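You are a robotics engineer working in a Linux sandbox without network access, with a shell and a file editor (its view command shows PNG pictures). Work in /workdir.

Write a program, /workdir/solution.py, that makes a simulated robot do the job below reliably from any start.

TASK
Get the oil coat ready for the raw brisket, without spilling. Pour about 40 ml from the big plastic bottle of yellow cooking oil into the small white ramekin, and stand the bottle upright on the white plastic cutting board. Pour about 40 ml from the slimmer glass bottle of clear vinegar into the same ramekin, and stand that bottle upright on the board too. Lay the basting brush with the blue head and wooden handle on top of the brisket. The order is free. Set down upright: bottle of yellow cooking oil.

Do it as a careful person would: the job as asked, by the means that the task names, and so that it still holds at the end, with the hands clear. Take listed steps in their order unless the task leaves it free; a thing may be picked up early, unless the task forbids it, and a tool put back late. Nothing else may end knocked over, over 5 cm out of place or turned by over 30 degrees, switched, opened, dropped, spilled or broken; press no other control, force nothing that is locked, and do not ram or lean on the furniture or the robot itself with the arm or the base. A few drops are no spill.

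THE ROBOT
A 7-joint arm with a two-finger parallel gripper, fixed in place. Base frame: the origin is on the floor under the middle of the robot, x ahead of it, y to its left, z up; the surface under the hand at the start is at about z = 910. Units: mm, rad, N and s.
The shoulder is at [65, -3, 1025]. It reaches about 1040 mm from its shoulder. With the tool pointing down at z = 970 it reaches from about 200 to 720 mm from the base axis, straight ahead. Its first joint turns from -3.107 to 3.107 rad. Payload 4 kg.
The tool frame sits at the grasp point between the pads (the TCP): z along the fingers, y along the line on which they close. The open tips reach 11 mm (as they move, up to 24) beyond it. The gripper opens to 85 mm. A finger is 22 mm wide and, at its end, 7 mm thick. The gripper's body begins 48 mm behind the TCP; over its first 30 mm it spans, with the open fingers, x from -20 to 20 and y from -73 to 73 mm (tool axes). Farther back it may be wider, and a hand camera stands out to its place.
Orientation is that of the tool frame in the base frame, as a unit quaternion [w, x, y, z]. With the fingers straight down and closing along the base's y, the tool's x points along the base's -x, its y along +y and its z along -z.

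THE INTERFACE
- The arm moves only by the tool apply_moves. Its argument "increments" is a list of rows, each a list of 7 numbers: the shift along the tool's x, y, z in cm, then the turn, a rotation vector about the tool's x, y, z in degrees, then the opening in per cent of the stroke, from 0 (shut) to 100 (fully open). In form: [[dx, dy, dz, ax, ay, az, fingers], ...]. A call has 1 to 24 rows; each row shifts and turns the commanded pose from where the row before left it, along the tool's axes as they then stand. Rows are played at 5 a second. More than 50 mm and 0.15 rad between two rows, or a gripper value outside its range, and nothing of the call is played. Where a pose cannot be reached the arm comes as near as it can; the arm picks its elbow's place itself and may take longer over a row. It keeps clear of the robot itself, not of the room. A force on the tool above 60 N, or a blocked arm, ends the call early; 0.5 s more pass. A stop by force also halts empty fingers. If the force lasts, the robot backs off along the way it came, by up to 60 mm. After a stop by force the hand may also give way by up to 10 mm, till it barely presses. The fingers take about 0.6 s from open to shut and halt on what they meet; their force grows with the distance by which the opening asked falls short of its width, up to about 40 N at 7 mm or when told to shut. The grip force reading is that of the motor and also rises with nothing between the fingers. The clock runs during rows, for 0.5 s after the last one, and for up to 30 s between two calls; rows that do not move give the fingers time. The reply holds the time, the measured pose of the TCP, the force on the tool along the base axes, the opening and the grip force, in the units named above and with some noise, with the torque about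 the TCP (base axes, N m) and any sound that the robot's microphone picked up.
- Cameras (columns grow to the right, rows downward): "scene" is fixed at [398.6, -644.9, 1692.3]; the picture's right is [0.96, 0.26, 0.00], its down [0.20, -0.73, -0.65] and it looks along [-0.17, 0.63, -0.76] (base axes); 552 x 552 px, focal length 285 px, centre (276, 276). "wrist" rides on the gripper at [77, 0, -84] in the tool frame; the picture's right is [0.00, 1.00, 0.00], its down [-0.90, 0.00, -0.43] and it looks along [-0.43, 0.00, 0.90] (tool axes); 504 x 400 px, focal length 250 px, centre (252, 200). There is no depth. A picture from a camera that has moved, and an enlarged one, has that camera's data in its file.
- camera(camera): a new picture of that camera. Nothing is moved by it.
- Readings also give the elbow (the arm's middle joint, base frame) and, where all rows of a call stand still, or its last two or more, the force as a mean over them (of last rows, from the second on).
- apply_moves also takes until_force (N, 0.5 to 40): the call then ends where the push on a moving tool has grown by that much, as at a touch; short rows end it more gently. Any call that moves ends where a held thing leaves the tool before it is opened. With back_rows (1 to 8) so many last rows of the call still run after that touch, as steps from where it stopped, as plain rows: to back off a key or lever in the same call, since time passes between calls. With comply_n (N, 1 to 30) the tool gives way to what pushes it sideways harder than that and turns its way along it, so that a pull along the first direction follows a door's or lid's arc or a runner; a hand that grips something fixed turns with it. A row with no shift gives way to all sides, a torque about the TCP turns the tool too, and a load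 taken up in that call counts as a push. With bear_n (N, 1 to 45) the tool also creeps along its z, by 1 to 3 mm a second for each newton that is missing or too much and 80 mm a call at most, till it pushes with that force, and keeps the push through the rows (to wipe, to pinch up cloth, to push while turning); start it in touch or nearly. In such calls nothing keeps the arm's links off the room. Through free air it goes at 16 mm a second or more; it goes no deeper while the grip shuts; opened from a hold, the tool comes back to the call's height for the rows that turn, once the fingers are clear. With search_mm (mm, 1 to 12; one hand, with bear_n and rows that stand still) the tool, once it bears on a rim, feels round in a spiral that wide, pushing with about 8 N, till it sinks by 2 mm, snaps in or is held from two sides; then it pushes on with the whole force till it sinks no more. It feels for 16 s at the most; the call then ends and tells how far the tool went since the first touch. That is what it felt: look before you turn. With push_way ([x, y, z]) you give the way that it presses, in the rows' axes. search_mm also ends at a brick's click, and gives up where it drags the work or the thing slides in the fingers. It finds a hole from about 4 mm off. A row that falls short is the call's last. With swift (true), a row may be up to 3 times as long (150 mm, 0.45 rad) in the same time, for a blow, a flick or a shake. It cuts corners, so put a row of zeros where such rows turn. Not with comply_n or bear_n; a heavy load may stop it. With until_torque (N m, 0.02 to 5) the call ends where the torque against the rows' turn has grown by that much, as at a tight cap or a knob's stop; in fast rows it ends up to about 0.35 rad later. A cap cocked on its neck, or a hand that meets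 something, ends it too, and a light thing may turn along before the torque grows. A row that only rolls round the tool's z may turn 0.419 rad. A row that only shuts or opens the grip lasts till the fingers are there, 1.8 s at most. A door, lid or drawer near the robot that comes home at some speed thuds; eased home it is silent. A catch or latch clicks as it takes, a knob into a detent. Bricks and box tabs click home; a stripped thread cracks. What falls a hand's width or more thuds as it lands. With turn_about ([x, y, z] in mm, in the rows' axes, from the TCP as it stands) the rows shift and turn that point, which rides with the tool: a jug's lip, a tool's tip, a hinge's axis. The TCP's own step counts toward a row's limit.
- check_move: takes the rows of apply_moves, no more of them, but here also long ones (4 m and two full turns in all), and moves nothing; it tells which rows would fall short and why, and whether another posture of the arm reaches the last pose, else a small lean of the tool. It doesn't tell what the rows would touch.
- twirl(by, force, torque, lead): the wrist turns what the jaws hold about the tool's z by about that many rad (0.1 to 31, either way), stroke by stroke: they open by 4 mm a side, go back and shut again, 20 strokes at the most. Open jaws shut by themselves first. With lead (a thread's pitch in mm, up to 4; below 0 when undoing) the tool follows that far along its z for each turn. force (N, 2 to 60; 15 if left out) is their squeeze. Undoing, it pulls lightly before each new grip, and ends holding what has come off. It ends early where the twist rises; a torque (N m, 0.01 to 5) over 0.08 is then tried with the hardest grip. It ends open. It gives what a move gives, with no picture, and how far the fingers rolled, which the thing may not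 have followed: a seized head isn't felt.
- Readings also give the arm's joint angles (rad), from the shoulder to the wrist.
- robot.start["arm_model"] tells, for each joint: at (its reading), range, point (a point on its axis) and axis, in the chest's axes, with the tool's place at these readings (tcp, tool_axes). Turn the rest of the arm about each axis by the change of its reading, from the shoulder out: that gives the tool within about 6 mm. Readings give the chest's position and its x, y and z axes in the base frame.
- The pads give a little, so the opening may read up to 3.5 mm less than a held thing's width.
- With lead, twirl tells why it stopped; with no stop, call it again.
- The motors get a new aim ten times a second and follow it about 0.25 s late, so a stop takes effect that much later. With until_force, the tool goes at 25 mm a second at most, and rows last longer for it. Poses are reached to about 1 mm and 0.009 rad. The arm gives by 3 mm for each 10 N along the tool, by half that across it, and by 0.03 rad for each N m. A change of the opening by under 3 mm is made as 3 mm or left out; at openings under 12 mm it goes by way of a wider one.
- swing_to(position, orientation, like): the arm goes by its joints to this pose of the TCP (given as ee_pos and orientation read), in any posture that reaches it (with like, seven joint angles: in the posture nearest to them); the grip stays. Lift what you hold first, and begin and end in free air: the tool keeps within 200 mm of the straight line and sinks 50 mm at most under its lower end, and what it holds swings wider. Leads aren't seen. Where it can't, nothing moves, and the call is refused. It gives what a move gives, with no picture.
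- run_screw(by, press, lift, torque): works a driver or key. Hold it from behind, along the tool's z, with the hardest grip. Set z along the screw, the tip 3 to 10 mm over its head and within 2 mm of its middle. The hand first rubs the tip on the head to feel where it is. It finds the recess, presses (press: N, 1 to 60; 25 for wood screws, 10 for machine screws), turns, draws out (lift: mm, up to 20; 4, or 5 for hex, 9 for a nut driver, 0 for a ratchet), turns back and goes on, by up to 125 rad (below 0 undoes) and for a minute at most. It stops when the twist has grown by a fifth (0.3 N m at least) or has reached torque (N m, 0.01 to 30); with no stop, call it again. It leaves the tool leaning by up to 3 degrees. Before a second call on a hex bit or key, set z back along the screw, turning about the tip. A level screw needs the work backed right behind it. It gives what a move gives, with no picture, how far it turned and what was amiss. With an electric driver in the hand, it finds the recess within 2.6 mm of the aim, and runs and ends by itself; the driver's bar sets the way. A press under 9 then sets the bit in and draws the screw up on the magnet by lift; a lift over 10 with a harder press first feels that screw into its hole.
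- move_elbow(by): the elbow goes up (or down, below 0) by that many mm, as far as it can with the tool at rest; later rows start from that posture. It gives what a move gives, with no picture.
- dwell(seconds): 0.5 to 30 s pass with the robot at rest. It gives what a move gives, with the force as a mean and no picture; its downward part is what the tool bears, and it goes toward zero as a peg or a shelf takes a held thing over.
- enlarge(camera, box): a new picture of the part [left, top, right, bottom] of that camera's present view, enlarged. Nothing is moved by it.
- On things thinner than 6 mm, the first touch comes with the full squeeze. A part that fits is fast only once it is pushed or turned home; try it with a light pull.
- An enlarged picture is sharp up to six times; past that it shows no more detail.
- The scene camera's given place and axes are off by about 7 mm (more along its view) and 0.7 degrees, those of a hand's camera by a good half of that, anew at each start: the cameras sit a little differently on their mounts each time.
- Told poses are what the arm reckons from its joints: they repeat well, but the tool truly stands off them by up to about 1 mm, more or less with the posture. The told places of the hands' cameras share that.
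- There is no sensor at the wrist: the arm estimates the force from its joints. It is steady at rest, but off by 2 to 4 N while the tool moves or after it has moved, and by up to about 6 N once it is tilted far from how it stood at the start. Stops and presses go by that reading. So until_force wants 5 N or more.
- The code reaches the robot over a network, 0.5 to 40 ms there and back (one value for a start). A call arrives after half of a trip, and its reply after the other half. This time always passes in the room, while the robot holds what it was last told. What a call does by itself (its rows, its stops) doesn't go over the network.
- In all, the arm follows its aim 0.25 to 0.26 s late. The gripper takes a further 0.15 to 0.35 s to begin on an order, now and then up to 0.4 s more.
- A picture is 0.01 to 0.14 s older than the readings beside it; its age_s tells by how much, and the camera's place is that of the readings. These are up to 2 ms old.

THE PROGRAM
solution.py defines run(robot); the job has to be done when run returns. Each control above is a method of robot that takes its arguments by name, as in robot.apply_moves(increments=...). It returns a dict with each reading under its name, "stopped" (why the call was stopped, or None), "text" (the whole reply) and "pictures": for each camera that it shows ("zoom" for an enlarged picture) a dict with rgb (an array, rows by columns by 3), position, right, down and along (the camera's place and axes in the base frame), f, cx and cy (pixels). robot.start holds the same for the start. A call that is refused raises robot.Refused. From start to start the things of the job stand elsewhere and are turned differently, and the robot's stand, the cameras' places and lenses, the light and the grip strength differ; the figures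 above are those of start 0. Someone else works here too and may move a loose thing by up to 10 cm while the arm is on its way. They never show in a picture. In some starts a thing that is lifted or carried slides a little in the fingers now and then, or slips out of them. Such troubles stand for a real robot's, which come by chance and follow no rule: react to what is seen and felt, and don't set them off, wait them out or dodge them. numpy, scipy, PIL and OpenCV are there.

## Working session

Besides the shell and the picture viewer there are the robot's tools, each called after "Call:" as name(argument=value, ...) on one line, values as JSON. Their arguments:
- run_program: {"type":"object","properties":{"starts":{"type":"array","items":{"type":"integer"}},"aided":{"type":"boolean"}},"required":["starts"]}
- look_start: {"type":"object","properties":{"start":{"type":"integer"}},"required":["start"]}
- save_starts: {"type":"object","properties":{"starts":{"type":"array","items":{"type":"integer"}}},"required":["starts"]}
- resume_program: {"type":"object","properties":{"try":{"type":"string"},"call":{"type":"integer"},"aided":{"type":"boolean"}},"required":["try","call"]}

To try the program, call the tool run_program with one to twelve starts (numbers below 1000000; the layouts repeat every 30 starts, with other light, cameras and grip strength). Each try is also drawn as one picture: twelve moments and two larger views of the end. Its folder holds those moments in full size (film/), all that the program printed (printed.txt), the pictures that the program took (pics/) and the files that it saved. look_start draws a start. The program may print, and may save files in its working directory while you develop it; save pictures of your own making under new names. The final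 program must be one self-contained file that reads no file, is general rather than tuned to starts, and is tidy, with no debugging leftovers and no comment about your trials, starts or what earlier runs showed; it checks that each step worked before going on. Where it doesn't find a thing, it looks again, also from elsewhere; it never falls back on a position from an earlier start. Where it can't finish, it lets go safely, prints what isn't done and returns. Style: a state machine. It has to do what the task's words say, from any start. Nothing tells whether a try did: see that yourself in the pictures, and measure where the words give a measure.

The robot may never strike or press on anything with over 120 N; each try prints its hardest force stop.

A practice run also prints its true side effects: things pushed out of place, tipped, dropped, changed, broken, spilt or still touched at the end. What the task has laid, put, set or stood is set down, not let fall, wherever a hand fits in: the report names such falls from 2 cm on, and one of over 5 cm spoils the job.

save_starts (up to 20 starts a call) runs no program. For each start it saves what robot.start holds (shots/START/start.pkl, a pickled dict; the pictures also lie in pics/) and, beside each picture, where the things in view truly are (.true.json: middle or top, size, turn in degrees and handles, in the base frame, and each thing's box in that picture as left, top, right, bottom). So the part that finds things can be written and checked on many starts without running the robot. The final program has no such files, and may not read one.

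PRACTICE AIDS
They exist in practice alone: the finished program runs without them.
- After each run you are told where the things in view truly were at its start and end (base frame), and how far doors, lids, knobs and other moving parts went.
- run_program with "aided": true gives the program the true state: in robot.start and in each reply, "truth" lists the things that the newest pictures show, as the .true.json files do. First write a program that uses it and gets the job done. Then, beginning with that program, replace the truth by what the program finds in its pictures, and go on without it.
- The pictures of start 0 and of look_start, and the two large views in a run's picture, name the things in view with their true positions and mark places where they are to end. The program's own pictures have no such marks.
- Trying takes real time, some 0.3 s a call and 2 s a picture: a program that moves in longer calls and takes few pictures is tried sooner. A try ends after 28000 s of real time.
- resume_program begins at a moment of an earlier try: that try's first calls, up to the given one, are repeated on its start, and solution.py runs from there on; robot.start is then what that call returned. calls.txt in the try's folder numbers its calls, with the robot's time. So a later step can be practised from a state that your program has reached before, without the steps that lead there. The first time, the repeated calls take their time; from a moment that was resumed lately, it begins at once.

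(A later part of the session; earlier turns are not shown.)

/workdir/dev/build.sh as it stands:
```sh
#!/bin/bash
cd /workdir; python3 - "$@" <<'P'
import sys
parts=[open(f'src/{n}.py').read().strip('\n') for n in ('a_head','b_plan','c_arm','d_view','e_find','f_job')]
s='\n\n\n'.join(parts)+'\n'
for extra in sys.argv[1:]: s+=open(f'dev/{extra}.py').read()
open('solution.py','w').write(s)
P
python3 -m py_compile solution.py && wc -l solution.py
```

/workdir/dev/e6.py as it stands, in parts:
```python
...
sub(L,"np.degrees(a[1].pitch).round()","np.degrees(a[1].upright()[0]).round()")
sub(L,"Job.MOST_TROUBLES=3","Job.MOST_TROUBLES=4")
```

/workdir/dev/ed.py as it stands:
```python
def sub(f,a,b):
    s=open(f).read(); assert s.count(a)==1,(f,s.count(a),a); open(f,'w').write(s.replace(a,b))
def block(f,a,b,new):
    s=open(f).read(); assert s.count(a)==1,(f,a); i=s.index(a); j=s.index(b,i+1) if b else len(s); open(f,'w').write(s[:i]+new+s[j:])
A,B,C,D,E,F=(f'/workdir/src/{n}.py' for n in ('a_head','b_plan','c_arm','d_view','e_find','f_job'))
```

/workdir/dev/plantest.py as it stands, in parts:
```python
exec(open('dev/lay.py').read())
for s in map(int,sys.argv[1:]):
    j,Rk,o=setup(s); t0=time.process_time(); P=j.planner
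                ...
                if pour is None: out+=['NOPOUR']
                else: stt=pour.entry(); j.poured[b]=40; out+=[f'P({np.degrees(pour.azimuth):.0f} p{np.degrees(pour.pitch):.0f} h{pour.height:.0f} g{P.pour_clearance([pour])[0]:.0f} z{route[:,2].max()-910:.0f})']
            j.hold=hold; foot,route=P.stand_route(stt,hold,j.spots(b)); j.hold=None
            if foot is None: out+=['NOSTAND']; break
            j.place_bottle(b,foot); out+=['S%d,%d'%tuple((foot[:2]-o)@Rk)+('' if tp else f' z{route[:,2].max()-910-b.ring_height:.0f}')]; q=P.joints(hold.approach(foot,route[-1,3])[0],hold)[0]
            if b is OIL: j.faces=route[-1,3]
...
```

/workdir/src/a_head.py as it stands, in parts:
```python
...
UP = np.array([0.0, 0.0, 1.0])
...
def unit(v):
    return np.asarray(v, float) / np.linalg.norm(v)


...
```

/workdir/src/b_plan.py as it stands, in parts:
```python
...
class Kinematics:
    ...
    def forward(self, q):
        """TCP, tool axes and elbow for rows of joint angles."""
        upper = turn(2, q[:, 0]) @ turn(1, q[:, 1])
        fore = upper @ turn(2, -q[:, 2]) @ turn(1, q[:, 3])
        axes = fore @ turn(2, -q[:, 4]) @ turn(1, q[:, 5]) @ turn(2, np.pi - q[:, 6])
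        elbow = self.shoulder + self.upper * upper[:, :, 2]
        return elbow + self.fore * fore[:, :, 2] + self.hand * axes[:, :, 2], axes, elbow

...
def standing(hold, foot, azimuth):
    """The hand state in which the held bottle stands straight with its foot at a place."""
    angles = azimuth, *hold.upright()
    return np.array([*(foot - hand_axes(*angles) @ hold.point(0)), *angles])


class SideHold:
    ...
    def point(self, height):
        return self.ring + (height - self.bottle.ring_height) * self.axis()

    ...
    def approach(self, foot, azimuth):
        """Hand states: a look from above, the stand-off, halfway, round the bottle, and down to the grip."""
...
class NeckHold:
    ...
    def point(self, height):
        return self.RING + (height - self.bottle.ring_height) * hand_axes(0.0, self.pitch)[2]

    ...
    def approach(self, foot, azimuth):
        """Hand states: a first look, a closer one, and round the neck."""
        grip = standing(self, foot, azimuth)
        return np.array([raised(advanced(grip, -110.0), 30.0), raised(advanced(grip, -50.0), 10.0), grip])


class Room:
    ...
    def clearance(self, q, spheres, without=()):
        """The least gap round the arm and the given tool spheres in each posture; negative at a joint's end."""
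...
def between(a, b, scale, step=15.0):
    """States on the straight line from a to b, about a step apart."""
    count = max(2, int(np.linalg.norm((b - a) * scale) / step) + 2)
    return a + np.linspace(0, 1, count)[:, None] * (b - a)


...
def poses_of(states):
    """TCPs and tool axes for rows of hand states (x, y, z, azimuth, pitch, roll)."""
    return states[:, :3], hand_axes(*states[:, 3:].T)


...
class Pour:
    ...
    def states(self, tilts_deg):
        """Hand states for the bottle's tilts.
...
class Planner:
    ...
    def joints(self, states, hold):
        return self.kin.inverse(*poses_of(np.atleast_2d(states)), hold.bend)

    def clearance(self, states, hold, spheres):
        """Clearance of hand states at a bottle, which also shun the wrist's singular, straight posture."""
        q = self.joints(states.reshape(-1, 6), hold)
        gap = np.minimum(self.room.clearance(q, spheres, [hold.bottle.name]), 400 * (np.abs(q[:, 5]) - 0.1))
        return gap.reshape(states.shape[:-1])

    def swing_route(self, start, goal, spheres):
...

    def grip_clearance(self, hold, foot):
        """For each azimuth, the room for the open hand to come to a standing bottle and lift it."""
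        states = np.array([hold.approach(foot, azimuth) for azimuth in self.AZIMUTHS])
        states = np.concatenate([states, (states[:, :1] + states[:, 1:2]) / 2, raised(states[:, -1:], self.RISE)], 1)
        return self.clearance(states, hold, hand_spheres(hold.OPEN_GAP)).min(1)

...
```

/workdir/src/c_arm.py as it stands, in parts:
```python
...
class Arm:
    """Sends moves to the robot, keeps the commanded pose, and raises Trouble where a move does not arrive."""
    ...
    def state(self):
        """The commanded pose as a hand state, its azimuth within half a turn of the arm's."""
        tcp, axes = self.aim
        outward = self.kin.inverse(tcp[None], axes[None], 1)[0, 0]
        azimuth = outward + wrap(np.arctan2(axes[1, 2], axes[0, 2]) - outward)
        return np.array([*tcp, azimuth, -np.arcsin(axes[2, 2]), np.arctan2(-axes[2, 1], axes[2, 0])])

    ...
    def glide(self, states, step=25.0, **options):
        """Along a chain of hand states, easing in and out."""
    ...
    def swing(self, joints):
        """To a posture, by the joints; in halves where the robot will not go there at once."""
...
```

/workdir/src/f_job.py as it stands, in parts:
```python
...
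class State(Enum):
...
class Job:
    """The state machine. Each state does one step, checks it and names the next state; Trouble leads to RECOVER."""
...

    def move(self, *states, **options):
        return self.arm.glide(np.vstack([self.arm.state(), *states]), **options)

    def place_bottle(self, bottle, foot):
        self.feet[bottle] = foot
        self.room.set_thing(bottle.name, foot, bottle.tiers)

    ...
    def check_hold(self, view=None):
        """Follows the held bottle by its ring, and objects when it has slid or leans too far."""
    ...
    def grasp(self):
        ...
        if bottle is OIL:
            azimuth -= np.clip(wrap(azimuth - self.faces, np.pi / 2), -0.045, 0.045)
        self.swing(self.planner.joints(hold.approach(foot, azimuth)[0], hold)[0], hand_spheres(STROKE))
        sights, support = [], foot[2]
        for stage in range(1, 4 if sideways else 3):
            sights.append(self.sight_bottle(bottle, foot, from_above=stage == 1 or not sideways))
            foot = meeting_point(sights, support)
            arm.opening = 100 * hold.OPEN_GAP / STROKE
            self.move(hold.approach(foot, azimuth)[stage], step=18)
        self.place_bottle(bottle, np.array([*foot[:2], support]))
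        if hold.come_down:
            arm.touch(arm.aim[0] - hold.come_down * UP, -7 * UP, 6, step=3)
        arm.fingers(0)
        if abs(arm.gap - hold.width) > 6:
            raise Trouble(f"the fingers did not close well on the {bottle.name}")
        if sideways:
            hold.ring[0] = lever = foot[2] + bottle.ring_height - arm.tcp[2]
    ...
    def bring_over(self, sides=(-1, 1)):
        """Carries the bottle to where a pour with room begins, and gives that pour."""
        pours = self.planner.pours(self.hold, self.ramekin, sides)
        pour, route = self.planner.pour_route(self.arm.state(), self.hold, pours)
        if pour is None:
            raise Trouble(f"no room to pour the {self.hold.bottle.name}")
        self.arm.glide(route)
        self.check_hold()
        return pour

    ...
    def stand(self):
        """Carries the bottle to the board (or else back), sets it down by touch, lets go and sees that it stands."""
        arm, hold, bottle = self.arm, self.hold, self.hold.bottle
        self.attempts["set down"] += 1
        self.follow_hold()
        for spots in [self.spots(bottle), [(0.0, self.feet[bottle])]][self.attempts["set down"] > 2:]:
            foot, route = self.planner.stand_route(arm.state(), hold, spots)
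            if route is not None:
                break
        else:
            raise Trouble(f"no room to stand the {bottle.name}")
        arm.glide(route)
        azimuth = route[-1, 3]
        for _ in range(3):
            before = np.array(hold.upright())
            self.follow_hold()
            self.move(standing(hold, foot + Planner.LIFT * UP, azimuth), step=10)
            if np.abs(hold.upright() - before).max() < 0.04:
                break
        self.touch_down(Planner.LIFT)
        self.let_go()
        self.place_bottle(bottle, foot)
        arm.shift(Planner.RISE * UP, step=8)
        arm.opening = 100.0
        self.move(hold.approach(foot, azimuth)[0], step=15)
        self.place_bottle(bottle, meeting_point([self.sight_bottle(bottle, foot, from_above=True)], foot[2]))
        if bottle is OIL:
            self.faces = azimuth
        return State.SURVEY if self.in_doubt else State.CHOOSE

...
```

View /workdir/runs/034_start915/film/05_155s.png

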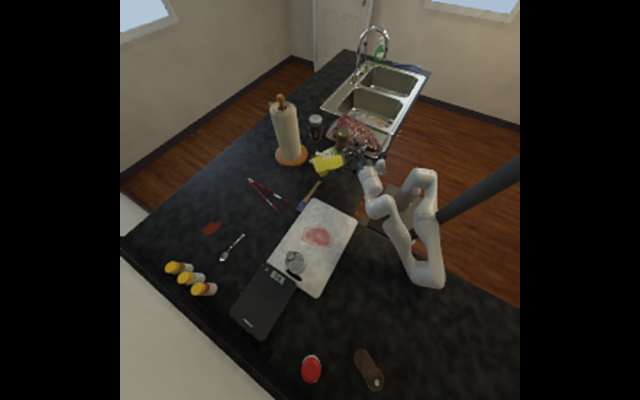

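```bash
cd /workdir && ls runs/034_start915/pics | head -5; ls runs/034_start915/pics | sed -n 40,70p | paste - - - -; cat runs/034_start915/pics/$(ls runs/034_start915/pics | grep json | sed -n 25p); ls -d runs/03[01]*; grep -n "swing\|pour az" runs/031_start*/log.txt | head -5
```

```text
000_scene.json
000_scene.png
000_wrist.json
000_wrist.png
003_wrist.json
042_wrist.png	044_wrist.json	044_wrist.png	046_wrist.json
046_wrist.png	052_wrist.json	052_wrist.png	054_wrist.json
054_wrist.png	070_wrist.json	070_wrist.png	075_wrist.json
075_wrist.png	077_wrist.json	077_wrist.png	079_wrist.json
079_wrist.png	085_wrist.json	085_wrist.png	087_wrist.json
087_wrist.png	091_wrist.json	091_wrist.png	096_wrist.json
096_wrist.png	099_wrist.json	099_wrist.png	103_wrist.json
103_wrist.png	105_wrist.json	105_wrist.png	
{"position": [331.1, 496.7, 1293.1], "right": [0.9857, -0.1687, 0.0001], "down": [-0.1589, -0.929, -0.3342], "along": [0.0566, 0.3294, -0.9425], "f": 249.5, "cx": 252.0, "cy": 200.0, "age_s": 0.044}runs/030_start300
runs/030_start301
runs/030_start303
runs/030_start306
runs/030_start307
runs/030_start309
runs/030_start310
runs/030_start315
runs/030_start317
runs/030_start320
runs/030_start321
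runs/030_start327
runs/031_start309
runs/031_start332
runs/031_start335
runs/031_start342
runs/031_start343
runs/031_start348
runs/031_start351
runs/031_start353
runs/031_start354
runs/031_start355
runs/031_start356
runs/031_start359
runs/031_start309/log.txt:2:   swing [0.59, -0.12, 0.0, 1.19, -0.87, 1.79, 1.09] off 0.01 t 5.1
runs/031_start309/log.txt:3:   swing [0.33, -0.12, 0.0, 1.19, -0.87, 1.79, 1.09] off 0.02 t 6.5
runs/031_start309/log.txt:4:   swing [0.07, -0.12, 0.0, 1.19, -0.87, 1.79, 1.09] off 0.02 t 7.9
runs/031_start309/log.txt:5:   swing [-0.2, -0.12, 0.0, 1.19, -0.87, 1.79, 1.09] off 0.03 t 9.3
runs/031_start309/log.txt:6:   swing [-0.46, -0.12, 0.0, 1.19, -0.87, 1.79, 1.09] off 0.04 t 10.8
```

```bash
cd /workdir && cat > dev/elb.py <<'P'

# ---- dev: elbow logging in short calls
_E=[]
def _swivel(arm,elbow):
    sh=arm.kin.shoulder; w=arm.tcp-arm.kin.hand*arm.axes[:,2]-sh; n=unit(w); up=unit(UP-n*n[2]); side=np.cross(n,up); e=np.array(elbow)-sh
    return np.degrees(np.arctan2(e@side,e@up))
_play0=Arm.play; _note0=Arm.note
def _note1(self,reply):
    r=_note0(self,reply); _E.append(dict(t=self.time,q=self.joints,tcp=self.tcp,axes=self.axes,elbow=reply['elbow'],n=_K.get('n'),state=_K.get('state'))); _pickle.dump((_E,self.robot.start['arm_model'],self.robot.start['chest position']),open('elbow.pkl','wb'))
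    _p('   Q',self.time,_K.get('n'),np.round(self.joints,2).tolist(),'elbow',np.array(reply['elbow']),'swivel',round(_swivel(self,reply['elbow']))); _K['n']=None
    return r
Arm.note=_note1
def _play1(self,poses,**o):
    poses=list(poses); k=3 if self.__dict__.get('short') else 99
    for i in range(0,len(poses),k):
        _K['n']=len(poses[i:i+k])
        if _play0(self,poses[i:i+k],**o): return True
    return False
Arm.play=_play1
_glide0=Arm.glide
def _glide1(self,*a,**k):
    self.short=_J[0].hold is not None
    try: return _glide0(self,*a,**k)
    finally: self.short=False
Arm.glide=_glide1
_pick0=Job.pick_brush
Job.pick_brush=lambda self:State.FINISH
Job.MOST_TROUBLES=1
P
dev/build.sh log elb
```

```text
1946 solution.py
```

Call:
run_program(starts=[915,601,916], aided=true)

```text
start 915: the program ran to its end; ended at 114 s after 65 calls; force stops 0; side effects: none; picture: runs/035_start915/film.png
truly, at the start (base frame, mm): bottle of cooking oil middle [426.0, 161.0, 1053.0], turned 60.0 degrees; rub bowl middle [321.0, 9.0, 933.0], turned 157.0 degrees; meat board top [350.0, 490.0, 921.0], turned 90.0 degrees; bottle of vinegar middle [306.0, 176.0, 1026.0], turned -157.0 degrees; basting brush middle [500.0, 300.0, 916.0], turned 90.0 degrees; raw beef brisket middle [485.0, -221.0, 932.0]; plastic board middle [350.0, 490.0, 915.0], turned 90.0 degrees; head of the pepper mill middle [0.0, 750.0, 1053.0], turned to -0.0 degrees (shut 0.0, open 3600.0)
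truly, at the end (base frame, mm): bottle of cooking oil middle [426.0, 161.0, 1053.0], turned 60.0 degrees; bottle of vinegar middle [344.0, 512.0, 1037.0], turned -111.0 degrees; basting brush middle [500.0, 300.0, 916.0], turned 90.0 degrees; raw beef brisket middle [485.0, -221.0, 932.0]; plastic board middle [350.0, 490.0, 915.0], turned 90.0 degrees
truly, parts that move: head of the pepper mill turns from 0 (shut) to 3600 (open) degrees: -0 at the start, -0 to -0 on the way, -0 at the end; salt dial turns from -90 (shut) to 120 (open) degrees: 0 at the start, 0 to 0 on the way, 0 at the end; kitchen scale tare button slides from 0 (shut) to 2 (open) mm: -0 at the start, -0 to -0 on the way, -0 at the end; dial turns from 0 (shut) to 355 (open) degrees: 0 at the start, 0 to 0 on the way, 0 at the end
STAND: a pose was out of reach
STAND: a pose was out of reach
STAND: no room to stand the vinegar
STAND: no room to stand the vinegar
STAND: no room to stand the vinegar
Not done: pour the oil; pour the vinegar; stand the oil on the board; stand the vinegar on the board; lay the brush on the brisket

start 601: the program ran to its end; ended at 269 s after 278 calls; force stops 0; side effects: none; picture: runs/035_start601/film.png
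truly, at the start (base frame, mm): bottle of cooking oil middle [521.0, -294.0, 1053.0], turned 15.0 degrees; rub bowl middle [334.0, -320.0, 933.0], turned 5.0 degrees; meat board top [700.0, -7.0, 921.0], turned 45.0 degrees; bottle of vinegar middle [486.0, -149.0, 1026.0], turned 57.0 degrees; basting brush middle [672.0, -248.0, 916.0], turned 45.0 degrees; raw beef brisket middle [293.0, -605.0, 932.0]; green oil cap middle [423.0, -378.0, 916.0], turned 45.0 degrees; salt dial middle [429.0, -488.0, 1066.0], turned to 0.0 degrees (shut -90.0, open 120.0); salt canister middle [431.0, -488.0, 989.0], turned 45.0 degrees
truly, at the end (base frame, mm): bottle of cooking oil middle [778.0, 62.0, 1064.0], turned -50.0 degrees; rub bowl middle [334.0, -320.0, 933.0], turned 5.0 degrees; meat board top [700.0, -7.0, 921.0], turned 45.0 degrees; bottle of vinegar middle [609.0, -7.0, 1037.0], turned 66.0 degrees; basting brush middle [672.0, -248.0, 916.0], turned 45.0 degrees; raw beef brisket middle [293.0, -605.0, 932.0]; plastic board middle [700.0, -7.0, 915.0], turned 45.0 degrees; head of the pepper mill middle [636.0, 424.0, 1053.0], turned to -0.0 degrees (shut 0.0, open 3600.0); empty pepper mill middle [636.0, 424.0, 969.0], turned 45.0 degrees
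truly, parts that move: salt dial turns from -90 (shut) to 120 (open) degrees: 0 at the start, 0 to 0 on the way, 0 at the end; head of the pepper mill turns from 0 (shut) to 3600 (open) degrees: -0 at the start, -0 to -0 on the way, -0 at the end; dial turns from 0 (shut) to 355 (open) degrees: 0 at the start, 0 to 0 on the way, 0 at the end; kitchen scale tare button slides from 0 (shut) to 2 (open) mm: -0 at the start, -0 to -0 on the way, -0 at the end; corner drawer slides from 0 (shut) to 425 (open) mm: 0 at the start, 0 to 0 on the way, 0 at the end; utensil drawer slides from 0 (shut) to 385 (open) mm: 0 at the start, 0 to 0 on the way, 0 at the end
poured 39 ml of oil
poured 39 ml of vinegar
Not done: lay the brush on the brisket

start 916: the program ran to its end; ended at 376 s after 367 calls; force stops 0; side effects: none; picture: runs/035_start916/film.png
truly, at the start (base frame, mm): bottle of cooking oil middle [426.0, 211.0, 1053.0], turned 60.0 degrees; rub bowl middle [304.0, 69.0, 933.0], turned -75.0 degrees; meat board top [350.0, 540.0, 921.0], turned 90.0 degrees; bottle of vinegar middle [340.0, 313.0, 1026.0], turned 90.0 degrees; basting brush middle [521.0, 454.0, 916.0], turned -90.0 degrees; raw beef brisket middle [485.0, -171.0, 932.0]; salt dial middle [499.0, 9.0, 1066.0], turned to 0.0 degrees (shut -90.0, open 120.0); salt canister middle [500.0, 10.0, 989.0], turned 90.0 degrees; green oil cap middle [417.0, 82.0, 916.0], turned 90.0 degrees; grey baking sheet middle [467.0, -178.0, 919.0], turned 89.0 degrees; pepper lid middle [698.0, -34.0, 1039.0], turned 55.0 degrees; used paper towel middle [561.0, 114.0, 923.0], its own corners [[516.0, 200.0, 911.0], [504.0, 121.0, 938.0], [614.0, 112.0, 936.0], [631.0, 152.0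, 910.0]], 61% lying open; jar of black pepper middle [698.0, -34.0, 977.0], turned 55.0 degrees; paper towel on the roll middle [741.0, 143.0, 1066.0], its own corners [[817.0, 180.0, 930.0], [837.0, 159.0, 1200.0], [693.0, 198.0, 1201.0], [693.0, 199.0, 930.0]], 5% lying open; roll of paper towels middle [742.0, 170.0, 1069.0], turned 90.0 degrees
truly, at the end (base frame, mm): bottle of cooking oil middle [358.0, 659.0, 1064.0], turned 70.0 degrees; rub bowl middle [304.0, 69.0, 933.0], turned -75.0 degrees; meat board top [350.0, 540.0, 921.0], turned 90.0 degrees; bottle of vinegar middle [285.0, 410.0, 1037.0], turned 95.0 degrees; basting brush middle [521.0, 454.0, 916.0], turned -90.0 degrees; raw beef brisket middle [485.0, -171.0, 932.0]; plastic board middle [350.0, 540.0, 915.0], turned 90.0 degrees; green oil cap middle [417.0, 82.0, 916.0], turned 90.0 degrees; salt dial middle [499.0, 9.0, 1066.0], turned to 0.0 degrees (shut -90.0, open 120.0); salt canister middle [500.0, 10.0, 989.0], turned 90.0 degrees; used paper towel middle [561.0, 114.0, 923.0], its own corners [[516.0, 200.0, 911.0], [504.0, 121.0, 938.0], [614.0, 112.0, 936.0], [631.0, 152.0, 910.0]], 61% lying open
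truly, parts that move: salt dial turns from -90 (shut) to 120 (open) degrees: 0 at the start, 0 to 0 on the way, 0 at the end; kitchen scale tare button slides from 0 (shut) to 2 (open) mm: -0 at the start, -0 to -0 on the way, -0 at the end; dial turns from 0 (shut) to 355 (open) degrees: 0 at the start, 0 to 0 on the way, 0 at the end; head of the pepper mill turns from 0 (shut) to 3600 (open) degrees: -0 at the start, -0 to -0 on the way, -0 at the end
poured 42 ml of oil
poured 43 ml of vinegar
Not done: lay the brush on the brisket
```

```bash
cd /workdir && grep -n "Q \|==\|!!\|pour az\|stand\|grip" runs/035_start915/log.txt | sed -n '23,100p' | cut -c1-170
```

```text
42:   Q 37.6 None [0.42, -0.02, -0.13, 0.93, -0.29, 1.77, 0.46] elbow [  54.8   -8.1 1445. ] swivel 1
53:== choose 37.6 cpu 16
54:   grip oil -0.0 None least 4.0 cpu 1.1
55:   pour az [-50.   0.] 1 100.0 gap [21.] legs 3 cpu 0.2
56:   grip oil -0.0 65.0 least 4.0 cpu 1.0
57:   stand [352.5 617.4 921. ] 80.0 legs 2 cpu 0.5
58:   grip vinegar 45.0 20.0 least 4.0 cpu 0.5
59:== grasp 37.6 cpu 39
60:   Q 69.5 None [0.41, 0.0, -0.14, 1.4, -0.29, 1.77, 0.46] elbow [  62.    -4.8 1446.1] swivel 1
62:   Q 76.0 None [1.87, -0.55, 0.04, 2.34, 0.67, 1.8, -1.53] elbow [ 129.  -206.9 1384.9] swivel 5
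64:   Q 77.8 None [2.27, -0.56, -0.04, 2.1, 0.73, 1.86, -1.83] elbow [ 208.9 -168.  1381. ] swivel -4
67:   Q 79.6 6 [2.23, -0.62, 0.17, 2.19, 0.87, 1.69, -1.7] elbow [ 214.1 -188.9 1368. ] swivel 25
69:   Q 81.2 5 [2.25, -0.65, 0.36, 2.2, 1.0, 1.59, -1.61] elbow [ 223.2 -192.  1362.1] swivel 46
70:   Q 83.2 3 [2.25, -0.65, 0.36, 2.2, 1.0, 1.59, -1.61] elbow [ 223.2 -192.  1362.1] swivel 46
72:   Q 84.5 4 [2.26, -0.64, 0.34, 2.11, 0.99, 1.66, -1.55] elbow [ 224.  -190.9 1362.1] swivel 47
73:== stand 84.5 cpu 41
74:   stand [352.5 617.4 921. ] 80.0 legs 2 cpu 0.6
75:   Q 86.5 3 [2.33, -0.62, 0.44, 2.05, 1.03, 1.58, -1.46] elbow [ 230.8 -171.  1369. ] swivel 49
76:   Q 87.7 3 [2.44, -0.58, 0.58, 1.97, 1.07, 1.47, -1.32] elbow [ 240.  -142.9 1377. ] swivel 50
77:   Q 88.8 3 [2.57, -0.56, 0.75, 1.87, 1.09, 1.36, -1.17] elbow [ 250.  -113.1 1383.2] swivel 51
78:   Q 90.0 3 [2.71, -0.54, 0.93, 1.75, 1.07, 1.25, -0.98] elbow [ 257.1  -82.1 1387.9] swivel 52
79:   Q 91.2 3 [2.81, -0.51, 1.08, 1.65, 1.0, 1.16, -0.81] elbow [ 254.1  -58.  1394. ] swivel 49
80:   Q 93.1 3 [2.96, -0.51, 1.25, 1.53, 0.93, 1.11, -0.64] elbow [ 257.  -27. 1396.] swivel 49
81:   Q 95.3 3 [3.06, -0.36, 1.6, 1.41, 0.58, 0.95, -0.3] elbow [ 205.     0.  1419.9] swivel 33
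82:!! stand Trouble('a pose was out of reach') 95.3
83:== recover 95.3 cpu 42
84:== stand 95.3 cpu 42
85:   stand [352.5 617.4 921. ] 80.0 legs 1 cpu 0.6
86:   Q 96.9 3 [3.06, -0.37, 1.61, 1.41, 0.58, 0.94, -0.31] elbow [ 204.9    1.  1420. ] swivel 33
87:!! stand Trouble('a pose was out of reach') 96.9
88:== recover 96.9 cpu 42
89:== stand 96.9 cpu 42
90:!! stand Trouble('no room to stand the vinegar') 96.9
91:== recover 96.9 cpu 43
92:== stand 96.9 cpu 43
93:!! stand Trouble('no room to stand the vinegar') 96.9
94:== recover 96.9 cpu 43
95:== stand 96.9 cpu 43
96:!! stand Trouble('no room to stand the vinegar') 96.9
97:== recover 96.9 cpu 43
98:   Q 98.5 1 [3.06, -0.36, 1.61, 1.41, 0.59, 0.95, -0.3] elbow [ 204.9    1.  1420. ] swivel 33
99:   Q 103.9 24 [3.05, -0.37, 1.66, 1.63, 0.64, 0.73, -0.38] elbow [ 206.    -2.1 1420.1] swivel 29
100:   Q 106.8 24 [3.05, -0.4, 1.66, 1.7, 0.75, 0.68, -0.48] elbow [ 221.    -1.9 1414. ] swivel 31
102:   Q 108.3 3 [3.05, -0.41, 1.66, 1.7, 0.75, 0.69, -0.48] elbow [ 223.    -2.1 1413.1] swivel 32
104:   Q 109.7 4 [3.04, -0.41, 1.6, 1.6, 0.7, 0.8, -0.42] elbow [ 222.1   -4.  1413.1] swivel 34
105:   Q 111.8 8 [2.66, -0.38, 1.17, 1.55, 0.6, 0.99, -0.35] elbow [ 196.2  -61.  1418. ] swivel 37
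106:   Q 113.7 7 [2.78, -0.33, 1.25, 1.24, 0.53, 1.22, -0.24] elbow [ 186.9  -37.1 1424.1] swivel 38
```

```bash
cd /workdir && for s in 601 916; do echo $s; grep "Q \|==\|!!\|pour az" runs/035_start$s/log.txt | awk '/Q /{k=$NF; if(k-last<5&&last-k<5){next}; last=k} {print}' | cut -c1-150 | head -70; done
```

```text
601
== survey 0.0 cpu 1
== choose 43.9 cpu 17
   pour az [-120.    0.] -1 100.0 gap [24.2] legs 3 cpu 0.4
== grasp 43.9 cpu 38
== pour 101.3 cpu 38
   pour az [-120.    0.] -1 100.0 gap [24.6] legs 3 cpu 0.5
   Q 112.8 3 [-0.32, 0.21, -0.25, 2.04, -1.37, -1.4, 1.58] elbow [ 139.9  -33.  1436.9] swivel 5
== stand 154.7 cpu 44
   Q 170.8 3 [0.43, 0.7, -0.22, 1.46, -1.34, -1.47, 1.1] elbow [ 307.   108.1 1348. ] swivel 10
== choose 182.9 cpu 45
   pour az [-115.   13.] -1 100.0 gap [34.1] legs 1 cpu 0.0
== grasp 182.9 cpu 46
   Q 186.3 None [0.66, 0.37, 0.0, 2.04, -1.8, -1.78, 0.7] elbow [ 184.2   89.9 1417.2] swivel 1
== pour 195.8 cpu 47
   pour az [-115.   13.] -1 100.0 gap [33.9] legs 1 cpu 0.0
   Q 198.7 3 [0.45, 0.6, 0.14, 2.23, -1.8, -1.57, 0.59] elbow [ 278.2  100.  1370.9] swivel -4
== stand 246.8 cpu 51
== choose 269.4 cpu 51
916
   Q 0.0 None [-2.22, -0.5, -1.22, 1.41, -0.49, 1.88, -2.25] elbow [ 178.1  169.9 1390.9] swivel -54
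== survey 0.0 cpu 1
   Q 1.6 3 [-2.36, -0.27, -1.61, 1.06, -0.31, 2.05, -2.54] elbow [ 137.1   93.  1428.1] swivel -35
   Q 4.7 None [-2.7, -0.14, -1.55, 0.91, -0.07, 1.82, -1.83] elbow [ 113.1   38.1 1441.1] swivel -23
   Q 12.4 None [-0.19, -0.03, -0.51, 0.85, -1.09, 1.85, 0.36] elbow [  44.    -3.1 1445. ] swivel -1
== choose 46.9 cpu 17
== grasp 46.9 cpu 52
== stand 87.1 cpu 52
   Q 101.8 3 [-0.04, 0.06, -0.49, 1.32, -0.47, 1.15, 0.73] elbow [  83.1   -7.  1445. ] swivel 4
   Q 103.7 1 [0.07, 0.16, -0.55, 1.25, -0.42, 1.14, 0.74] elbow [ 125.9   -2.  1440.1] swivel 9
   Q 104.8 3 [0.12, 0.25, -0.63, 1.2, -0.36, 1.13, 0.74] elbow [ 161.1    5.  1433.2] swivel 14
   Q 105.9 3 [0.23, 0.37, -0.66, 1.09, -0.3, 1.15, 0.77] elbow [ 206.9   28.  1418. ] swivel 20
   Q 107.8 3 [0.38, 0.51, -0.67, 0.92, -0.23, 1.23, 0.8] elbow [ 251.    68.1 1393. ] swivel 26
   Q 109.0 3 [0.52, 0.65, -0.67, 0.7, -0.18, 1.34, 0.84] elbow [ 283.2  119.  1360.9] swivel 31
== choose 121.8 cpu 63
   pour az [-50.   4.] 1 112.0 gap [19.2] legs 2 cpu 0.9
== grasp 121.8 cpu 65
   Q 133.4 None [0.4, 0.52, -0.03, 1.53, 1.51, -1.41, -1.1] elbow [ 251.9   75.8 1391. ] swivel 2
== pour 145.6 cpu 66
   pour az [-50.   4.] 1 112.0 gap [19.2] legs 3 cpu 1.5
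   Q 166.9 3 [0.79, 0.23, -0.38, 1.98, -1.68, -1.86, -0.21] elbow [ 128.9   61.1 1435.1] swivel 7
   Q 171.6 3 [1.3, 0.51, 0.03, 2.05, -2.08, -1.86, -0.69] elbow [ 119.9  198.1 1391. ] swivel 0
== stand 213.6 cpu 72
   Q 235.5 1 [0.97, 0.45, -0.14, 1.93, 0.18, -0.78, -0.29] elbow [ 167.9  148.2 1404.1] swivel 5
== choose 250.7 cpu 75
   pour az [-50.  13.] 1 100.0 gap [33.] legs 2 cpu 0.6
== grasp 250.7 cpu 77
== pour 267.8 cpu 77
   pour az [50. 21.] -1 124.0 gap [19.2] legs 2 cpu 5.1
   Q 277.0 3 [-0.41, 0.36, 0.04, 2.37, 1.82, -1.69, -0.03] elbow [ 194.9  -64.1 1418. ] swivel 0
   Q 284.8 2 [-0.85, 0.37, 0.29, 2.37, 1.92, -1.83, 0.55] elbow [ 156.8 -118.  1417. ] swivel -5
== stand 349.6 cpu 88
   Q 353.9 3 [-0.69, 0.08, 0.22, 2.32, 1.86, -1.84, 0.04] elbow [  85.3  -28.  1443.9] swivel 0
   Q 360.5 3 [-0.06, 0.25, -0.27, 2.28, 1.55, -1.47, -0.48] elbow [ 162.1  -11.9 1433.2] swivel 5
   Q 362.8 3 [0.1, 0.52, -0.35, 2.23, 1.51, -1.35, -0.4] elbow [ 268.1   15.  1390.1] swivel 11
   Q 375.5 11 [-0.15, 0.3, -0.28, 2.12, 1.74, -1.61, -0.74] elbow [ 181.   -24.1 1426.9] swivel 6
== choose 375.5 cpu 89
```

```bash
cd /workdir && python3 - <<'P'
import sys; sys.path.insert(0,'dev')
from ed import *
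sub(B,'''        """Clearance of hand states at a bottle, which also shun the wrist's singular, straight posture."""
        q = self.joints(states.reshape(-1, 6), hold)
        gap = np.minimum(self.room.clearance(q, spheres, [hold.bottle.name]), 400 * (np.abs(q[:, 5]) - 0.1))
        return gap.reshape(states.shape[:-1])
''','''        """Clearance of hand states at a bottle. A straight wrist, or one over the shoulder, counts as having none."""
        q = self.joints(states.reshape(-1, 6), hold)
        outward = self.kin.upper * np.sin(q[:, 1]) + self.kin.fore * np.sin(q[:, 1] + q[:, 3])
        singular = np.minimum(400 * (np.abs(q[:, 5]) - 0.1), outward - 100)
        return np.minimum(self.room.clearance(q, spheres, [hold.bottle.name]), singular).reshape(states.shape[:-1])
''')
sub(B,'''    def grip_clearance(self, hold, foot):''','''    def postures(self, route, hold):
        """Postures along a route of hand states, so close together that swings between them keep to it."""
        for start, goal in zip(route, route[1:]):
            q = self.joints(between(start, goal, self.STATE_SCALE, 4.0), hold)
            run = np.r_[0, np.cumsum(np.abs(np.diff(q[:, :6], axis=0)).max(1))]
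            stops = np.linspace(0, run[-1], int(run[-1] / 0.28) + 2)[1:-1]
            yield from q[[*np.searchsorted(run, stops), -1]]

    def grip_clearance(self, hold, foot):''')
sub(F,'''    def move(self, *states, **options):''','''    def carry(self, route):
        """In short swings, which keep the elbow up: over a long run of rows the robot lets it wander."""
        for posture in self.planner.postures(route, self.hold):
            self.arm.swing(posture)

    def move(self, *states, **options):''')
sub(F,"        self.arm.glide(route)\n        self.check_hold()","        self.carry(route)\n        self.check_hold()")
sub(F,"        arm.glide(route)\n        azimuth","        self.carry(route)\n        azimuth")
s=open('dev/plantest.py').read()
s=s.replace("for s in map(int","""def dev(P,route,hold):
    q=np.vstack([P.joints(route[0],hold),*P.postures(route,hold)]); path=np.vstack([between(a,b,P.STATE_SCALE,2.) for a,b in zip(route,route[1:])])
    pts=np.array([hold.point(0),hold.point(hold.bottle.height),[0,0,-200.]]); t,a=poses_of(path); ref=t[:,None]+pts@a.transpose(0,2,1)
    t,a2,_=kin.forward((q[1:]+q[:-1])/2); mid=t[:,None]+pts@a2.transpose(0,2,1)
    d=np.linalg.norm(mid[:,None]-ref[None],axis=-1).max(-1).min(1).max()
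    return f'[{len(q)-1}sw d{d:.0f}]'
for s in map(int""",1)
s=s.replace("""z{route[:,2].max()-910:.0f})']""","""z{route[:,2].max()-910:.0f})'+dev(P,route,hold)]""")
s=s.replace("j.place_bottle(b,foot); out+=[","j.place_bottle(b,foot); out+=[dev(P,route,hold)+")
open('dev/plantest.py','w').write(s)
P
dev/build.sh; grep -n "glide" src/*; (python3 dev/plantest.py $(seq 0 14) > dev/p1.txt 2>&1 &  python3 dev/plantest.py $(seq 15 29) > dev/p2.txt 2>&1; wait); cat dev/p1.txt dev/p2.txt
```

```text
1865 solution.py
src/c_arm.py:56:    def glide(self, states, step=25.0, **options):
src/f_job.py:83:        return self.arm.glide(np.vstack([self.arm.state(), *states]), **options)
0 | oil sw1 az75 g34 P(70 p0 h100 g14 z329)[3sw d9] [12sw d5]S446,543 | vin sw1 az95 g35 P(75 p13 h100 g26 z210)[5sw d5] [9sw d6]S333,426 | br2/2 tilt0 q3 0.93 c0.6  5
1 | oil sw1 az10 g60 P(-110 p0 h100 g24 z344)[13sw d5] [9sw d6]S400,596 | vin sw1 az-65 g75 P(-85 p13 h100 g32 z197)[3sw d2] [3sw d5]S333,426 | br2/2 tilt0 q3 0.73 c0.7  7
2 | VIN45 sw1 az70 g45 [3sw d4]S399,362 z53 | oil sw2 az-40 g24 P(-90 p0 h100 g24 z254)[5sw d3] [6sw d10]S400,596 | vin sw1 az-45 g67 P(-75 p13 h100 g34 z170)[2sw d5] [2sw d4]S467,362 | br2/2 tilt6 q3 0.41 c0.9  9
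3 | oil sw1 az60 g62 P(65 p0 h100 g24 z329)[3sw d9] [9sw d7]S400,596 | vin sw1 az-30 g49 P(-50 p13 h100 g34 z170)[2sw d2] [3sw d4]S333,426 | br2/2 tilt0 q3 0.72 c0.6  5
4 | oil sw1 az110 g23 P(110 p0 h100 g24 z480)[8sw d9] [10sw d5]S445,595 | vin sw2 az115 g36 P(115 p13 h100 g34 z170)[2sw d3] [7sw d5]S332,426 | br2/2 tilt0 q3 0.94 c0.8  6
5 | oil sw1 az60 g49 P(70 p0 h100 g16 z480)[8sw d8] [9sw d5]S400,596 | vin sw1 az90 g35 P(80 p13 h100 g25 z197)[4sw d4] [9sw d5]S333,426 | br2/2 tilt0 q3 0.93 c0.6  7
6 | oil sw1 az60 g49 P(70 p0 h100 g11 z480)[8sw d8] [8sw d7]S400,596 | vin sw1 az90 g35 P(80 p13 h100 g29 z170)[3sw d4] [9sw d4]S333,426 | br2/2 tilt0 q3 0.93 c0.6  6
7 | oil sw1 az60 g40 P(70 p0 h100 g16 z309)[6sw d4] [8sw d5]S400,596 | vin sw1 az85 g29 P(80 p13 h100 g25 z197)[4sw d3] [9sw d5]S333,426 | br2/2 tilt0 q3 0.93 c0.8  4
8 | oil sw1 az70 g37 P(-40 p0 h100 g24 z347)[16sw d5] [13sw d7]S400,596 | vin sw1 az95 g34 P(-40 p13 h100 g34 z273)[15sw d5] [12sw d6]S333,426 | br2/2 tilt0 q3 0.98 c0.6  8
9 | oil sw1 az85 g41 P(70 p0 h100 g24 z308)[5sw d5] [9sw d4]S446,543 | vin sw1 az95 g35 P(75 p13 h100 g34 z170)[3sw d5] [6sw d5]S333,426 | br2/2 tilt0 q3 0.86 c0.6  4
10 | oil sw1 az15 g48 P(-90 p0 h100 g18 z333)[12sw d4] [7sw d8]S400,596 | vin sw1 az-55 g77 P(-75 p13 h100 g34 z197)[3sw d4] [3sw d5]S332,426 | br2/2 tilt0 q3 0.96 c0.7  4
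11 | OIL45 sw2 az30 g24 [5sw d3]S400,542 z53 | VIN45 sw2 az45 g68 [3sw d2]S332,363 z82 | oil sw2 az-50 g92 P(-90 p0 h100 g21 z454)[6sw d9] [5sw d9]S400,596 | vin sw1 az-55 g38 P(-85 p13 h100 g34 z170)[2sw d5] [2sw d8]S332,426 | br2/2 tilt0 q3 1.02 c0.7  15
12 | oil sw1 az60 g56 P(75 p0 h100 g24 z480)[6sw d12] [8sw d7]S354,596 | vin sw2 az90 g35 P(80 p13 h100 g34 z170)[2sw d6] [5sw d4]S333,426 | br2/2 tilt0 q3 0.72 c0.6  5
13 | oil sw1 az60 g51 P(80 p0 h100 g24 z480)[7sw d8] [9sw d6]S354,596 | vin sw1 az-25 g41 P(-40 p13 h100 g34 z170)[1sw d4] [3sw d4]S333,426 | br2/2 tilt6 q3 0.45 c0.7  5
14 | VIN45 sw1 az-40 g48 [3sw d7]S467,553 z82 | oil sw1 az-50 g15 P(-40 p0 h100 g24 z280)[3sw d3] [4sw d5]S354,384 | vin sw1 az-10 g59 P(-35 p13 h100 g34 z408)[10sw d6] [9sw d7]S467,617 | br2/2 tilt0 q3 0.72 c0.6  9
15 | VIN45 sw2 az85 g22 [7sw d4]S400,617 z93 | oil sw1 az65 g28 P(-55 p0 h100 g21 z327)[15sw d5] [17sw d6]S354,384 | vin sw1 az130 g59 P(-40 p13 h100 g34 z181)[16sw d5] [14sw d4]S467,617 | br1/2 tilt0 q3 1.11 c0.7  26
16 | VIN45 sw3 az35 g21 [5sw d3]S400,617 z82 | oil sw2 az70 g37 P(-60 p0 h100 g17 z400)[17sw d5] [13sw d10]S354,384 | vin sw1 az135 g61 P(-45 p13 h100 g23 z253)[18sw d4] [16sw d6]S400,617 | br1/2 tilt0 q3 0.66 c1.0  20
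17 | oil sw1 az15 g43 P(20 p0 h100 g24 z346)[12sw d8] [9sw d6]S400,596 | vin sw1 az-70 g79 P(-85 p13 h100 g34 z170)[1sw d4] [2sw d7]S333,426 | br2/2 tilt0 q3 0.73 c0.7  6
18 | oil sw1 az60 g62 P(70 p0 h100 g24 z308)[4sw d4] [11sw d6]S446,543 | vin sw1 az-25 g39 P(-40 p13 h100 g34 z170)[2sw d3] [4sw d9]S333,617 | br2/2 tilt0 q3 0.86 c0.6  5
19 | OIL45 sw2 az5 g15 [5sw d5]S446,543 z53 | oil sw1 az115 g56 P(65 p0 h100 g24 z346)[8sw d4] [10sw d3]S446,543 | vin sw1 az80 g38 P(70 p13 h100 g34 z170)[4sw d2] [5sw d6]S333,426 | br2/2 tilt0 q3 0.96 c0.6  8
20 | oil sw1 az90 g25 P(75 p0 h100 g24 z313)[6sw d10] [10sw d7]S446,384 | vin sw1 az95 g35 P(80 p13 h100 g34 z170)[3sw d4] [10sw d3]S333,617 | br2/2 tilt6 q3 0.51 c0.7  4
21 | oil sw1 az95 g56 P(110 p4 h112 g19 z330)[4sw d7] [11sw d8]S400,596 | vin sw1 az-15 g41 P(-35 p13 h100 g34 z170)[2sw d4] [10sw d8]S333,490 | br1/2 tilt0 q3 0.38 c1.3  4
22 | VIN45 sw1 az90 g26 [6sw d5]S400,617 z82 | oil sw1 az70 g37 P(-50 p0 h100 g24 z320)[14sw d6] [13sw d6]S354,384 | vin sw1 az135 g62 P(-35 p13 h100 g34 z210)[15sw d7] [14sw d4]S467,617 | br1/2 tilt0 q3 0.98 c0.6  19
23 | oil sw1 az60 g64 P(75 p0 h100 g24 z480)[7sw d8] [8sw d7]S400,543 | vin sw1 az100 g35 P(80 p13 h100 g34 z170)[4sw d4] [5sw d5]S333,363 | br2/2 tilt0 q3 0.86 c1.0  6
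24 | oil sw1 az60 g42 P(75 p0 h100 g24 z309)[8sw d5] [11sw d3]S400,596 | vin sw1 az85 g35 P(85 p13 h100 g34 z170)[3sw d2] [6sw d5]S333,426 | br2/2 tilt0 q3 0.93 c0.6  6
25 | oil sw1 az60 g60 P(75 p0 h100 g24 z374)[5sw d7] [10sw d8]S354,596 | vin sw1 az-25 g41 P(-45 p13 h100 g34 z170)[2sw d2] [3sw d4]S333,426 | br2/2 tilt6 q3 0.45 c0.7  5
26 | oil sw1 az15 g49 P(15 p0 h100 g24 z480)[7sw d6] [9sw d6]S400,596 | vin sw1 az-65 g58 P(-80 p13 h100 g34 z170)[2sw d3] [3sw d6]S332,426 | br2/2 tilt0 q3 0.90 c0.7  7
27 | oil sw1 az80 g29 P(70 p0 h100 g24 z262)[3sw d4] [11sw d5]S446,543 | vin sw1 az-30 g29 P(-45 p13 h100 g34 z170)[2sw d2] [2sw d5]S400,363 | br3/2 tilt0 q3 0.96 c0.6  5
28 | OIL45 sw1 az15 g38 [7sw d5]S353,437 z77 | oil sw1 az-40 g101 P(-75 p0 h100 g24 z360)[6sw d6] [7sw d7]S400,596 | vin sw1 az-45 g79 P(-40 p13 h100 g34 z170)[3sw d1] [5sw d1]S332,426 | br2/2 tilt0 q3 0.60 c0.7  11
29 | oil sw1 az60 g51 P(80 p0 h100 g20 z480)[7sw d10] [7sw d6]S446,543 | vin sw1 az95 g35 P(85 p13 h100 g34 z170)[3sw d3] [5sw d5]S333,426 | br2/2 tilt0 q3 0.86 c0.6  7
```

```bash
cd /workdir && python3 - <<'P'
import sys; sys.path.insert(0,'dev')
from ed import *
sub(B,"int(run[-1] / 0.28)","int(run[-1] / 0.23)")
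sub(C,'''    def glide(self, states, step=25.0, **options):
        """Along a chain of hand states, easing in and out."""
''','''    def glide(self, states, step, **options):
        """To a hand state or through several, easing in and out."""
        states = np.vstack([self.state(), states])
''')
sub(F,'''    def move(self, *states, **options):
        return self.arm.glide(np.vstack([self.arm.state(), *states]), **options)

''','')
s=open(F).read()
print([l for l in s.split('\n') if 'self.move(' in l])
s=s.replace("            self.move(hold.approach(foot, azimuth)[stage]","            arm.glide(hold.approach(foot, azimuth)[stage]")
s=s.replace("self.move(standing(","arm.glide(standing(").replace("self.move(hold.approach(foot, azimuth)[0]","arm.glide(hold.approach(foot, azimuth)[0]")
s=s.replace("self.move(","self.arm.glide(")
open(F,'w').write(s)
s=open('dev/elb.py').read()
s=s[:s.index('def _play1')]+'Job.MOST_TROUBLES=4\n'
open('dev/elb.py','w').write(s)
P
grep -n "glide" src/*; dev/build.sh log elb
```

```text
['            self.move(hold.approach(foot, azimuth)[stage], step=18)', '        if self.move(states, step=8, until_force=14):', '            self.move(way_in[::-1], step=20)', '            self.move(standing(hold, foot + Planner.LIFT * UP, azimuth), step=10)', '        self.move(hold.approach(foot, azimuth)[0], step=15)', '                    self.move([*self.arm.state()[:4], *self.hold.upright()], step=10, until_force=14)']
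src/c_arm.py:56:    def glide(self, states, step, **options):
src/f_job.py:263:            arm.glide(hold.approach(foot, azimuth)[stage], step=18)
src/f_job.py:306:        if self.arm.glide(states, step=8, until_force=14):
src/f_job.py:327:            self.arm.glide(way_in[::-1], step=20)
src/f_job.py:454:            arm.glide(standing(hold, foot + Planner.LIFT * UP, azimuth), step=10)
src/f_job.py:462:        arm.glide(hold.approach(foot, azimuth)[0], step=15)
src/f_job.py:579:                    self.arm.glide([*self.arm.state()[:4], *self.hold.upright()], step=10, until_force=14)
1943 solution.py
```

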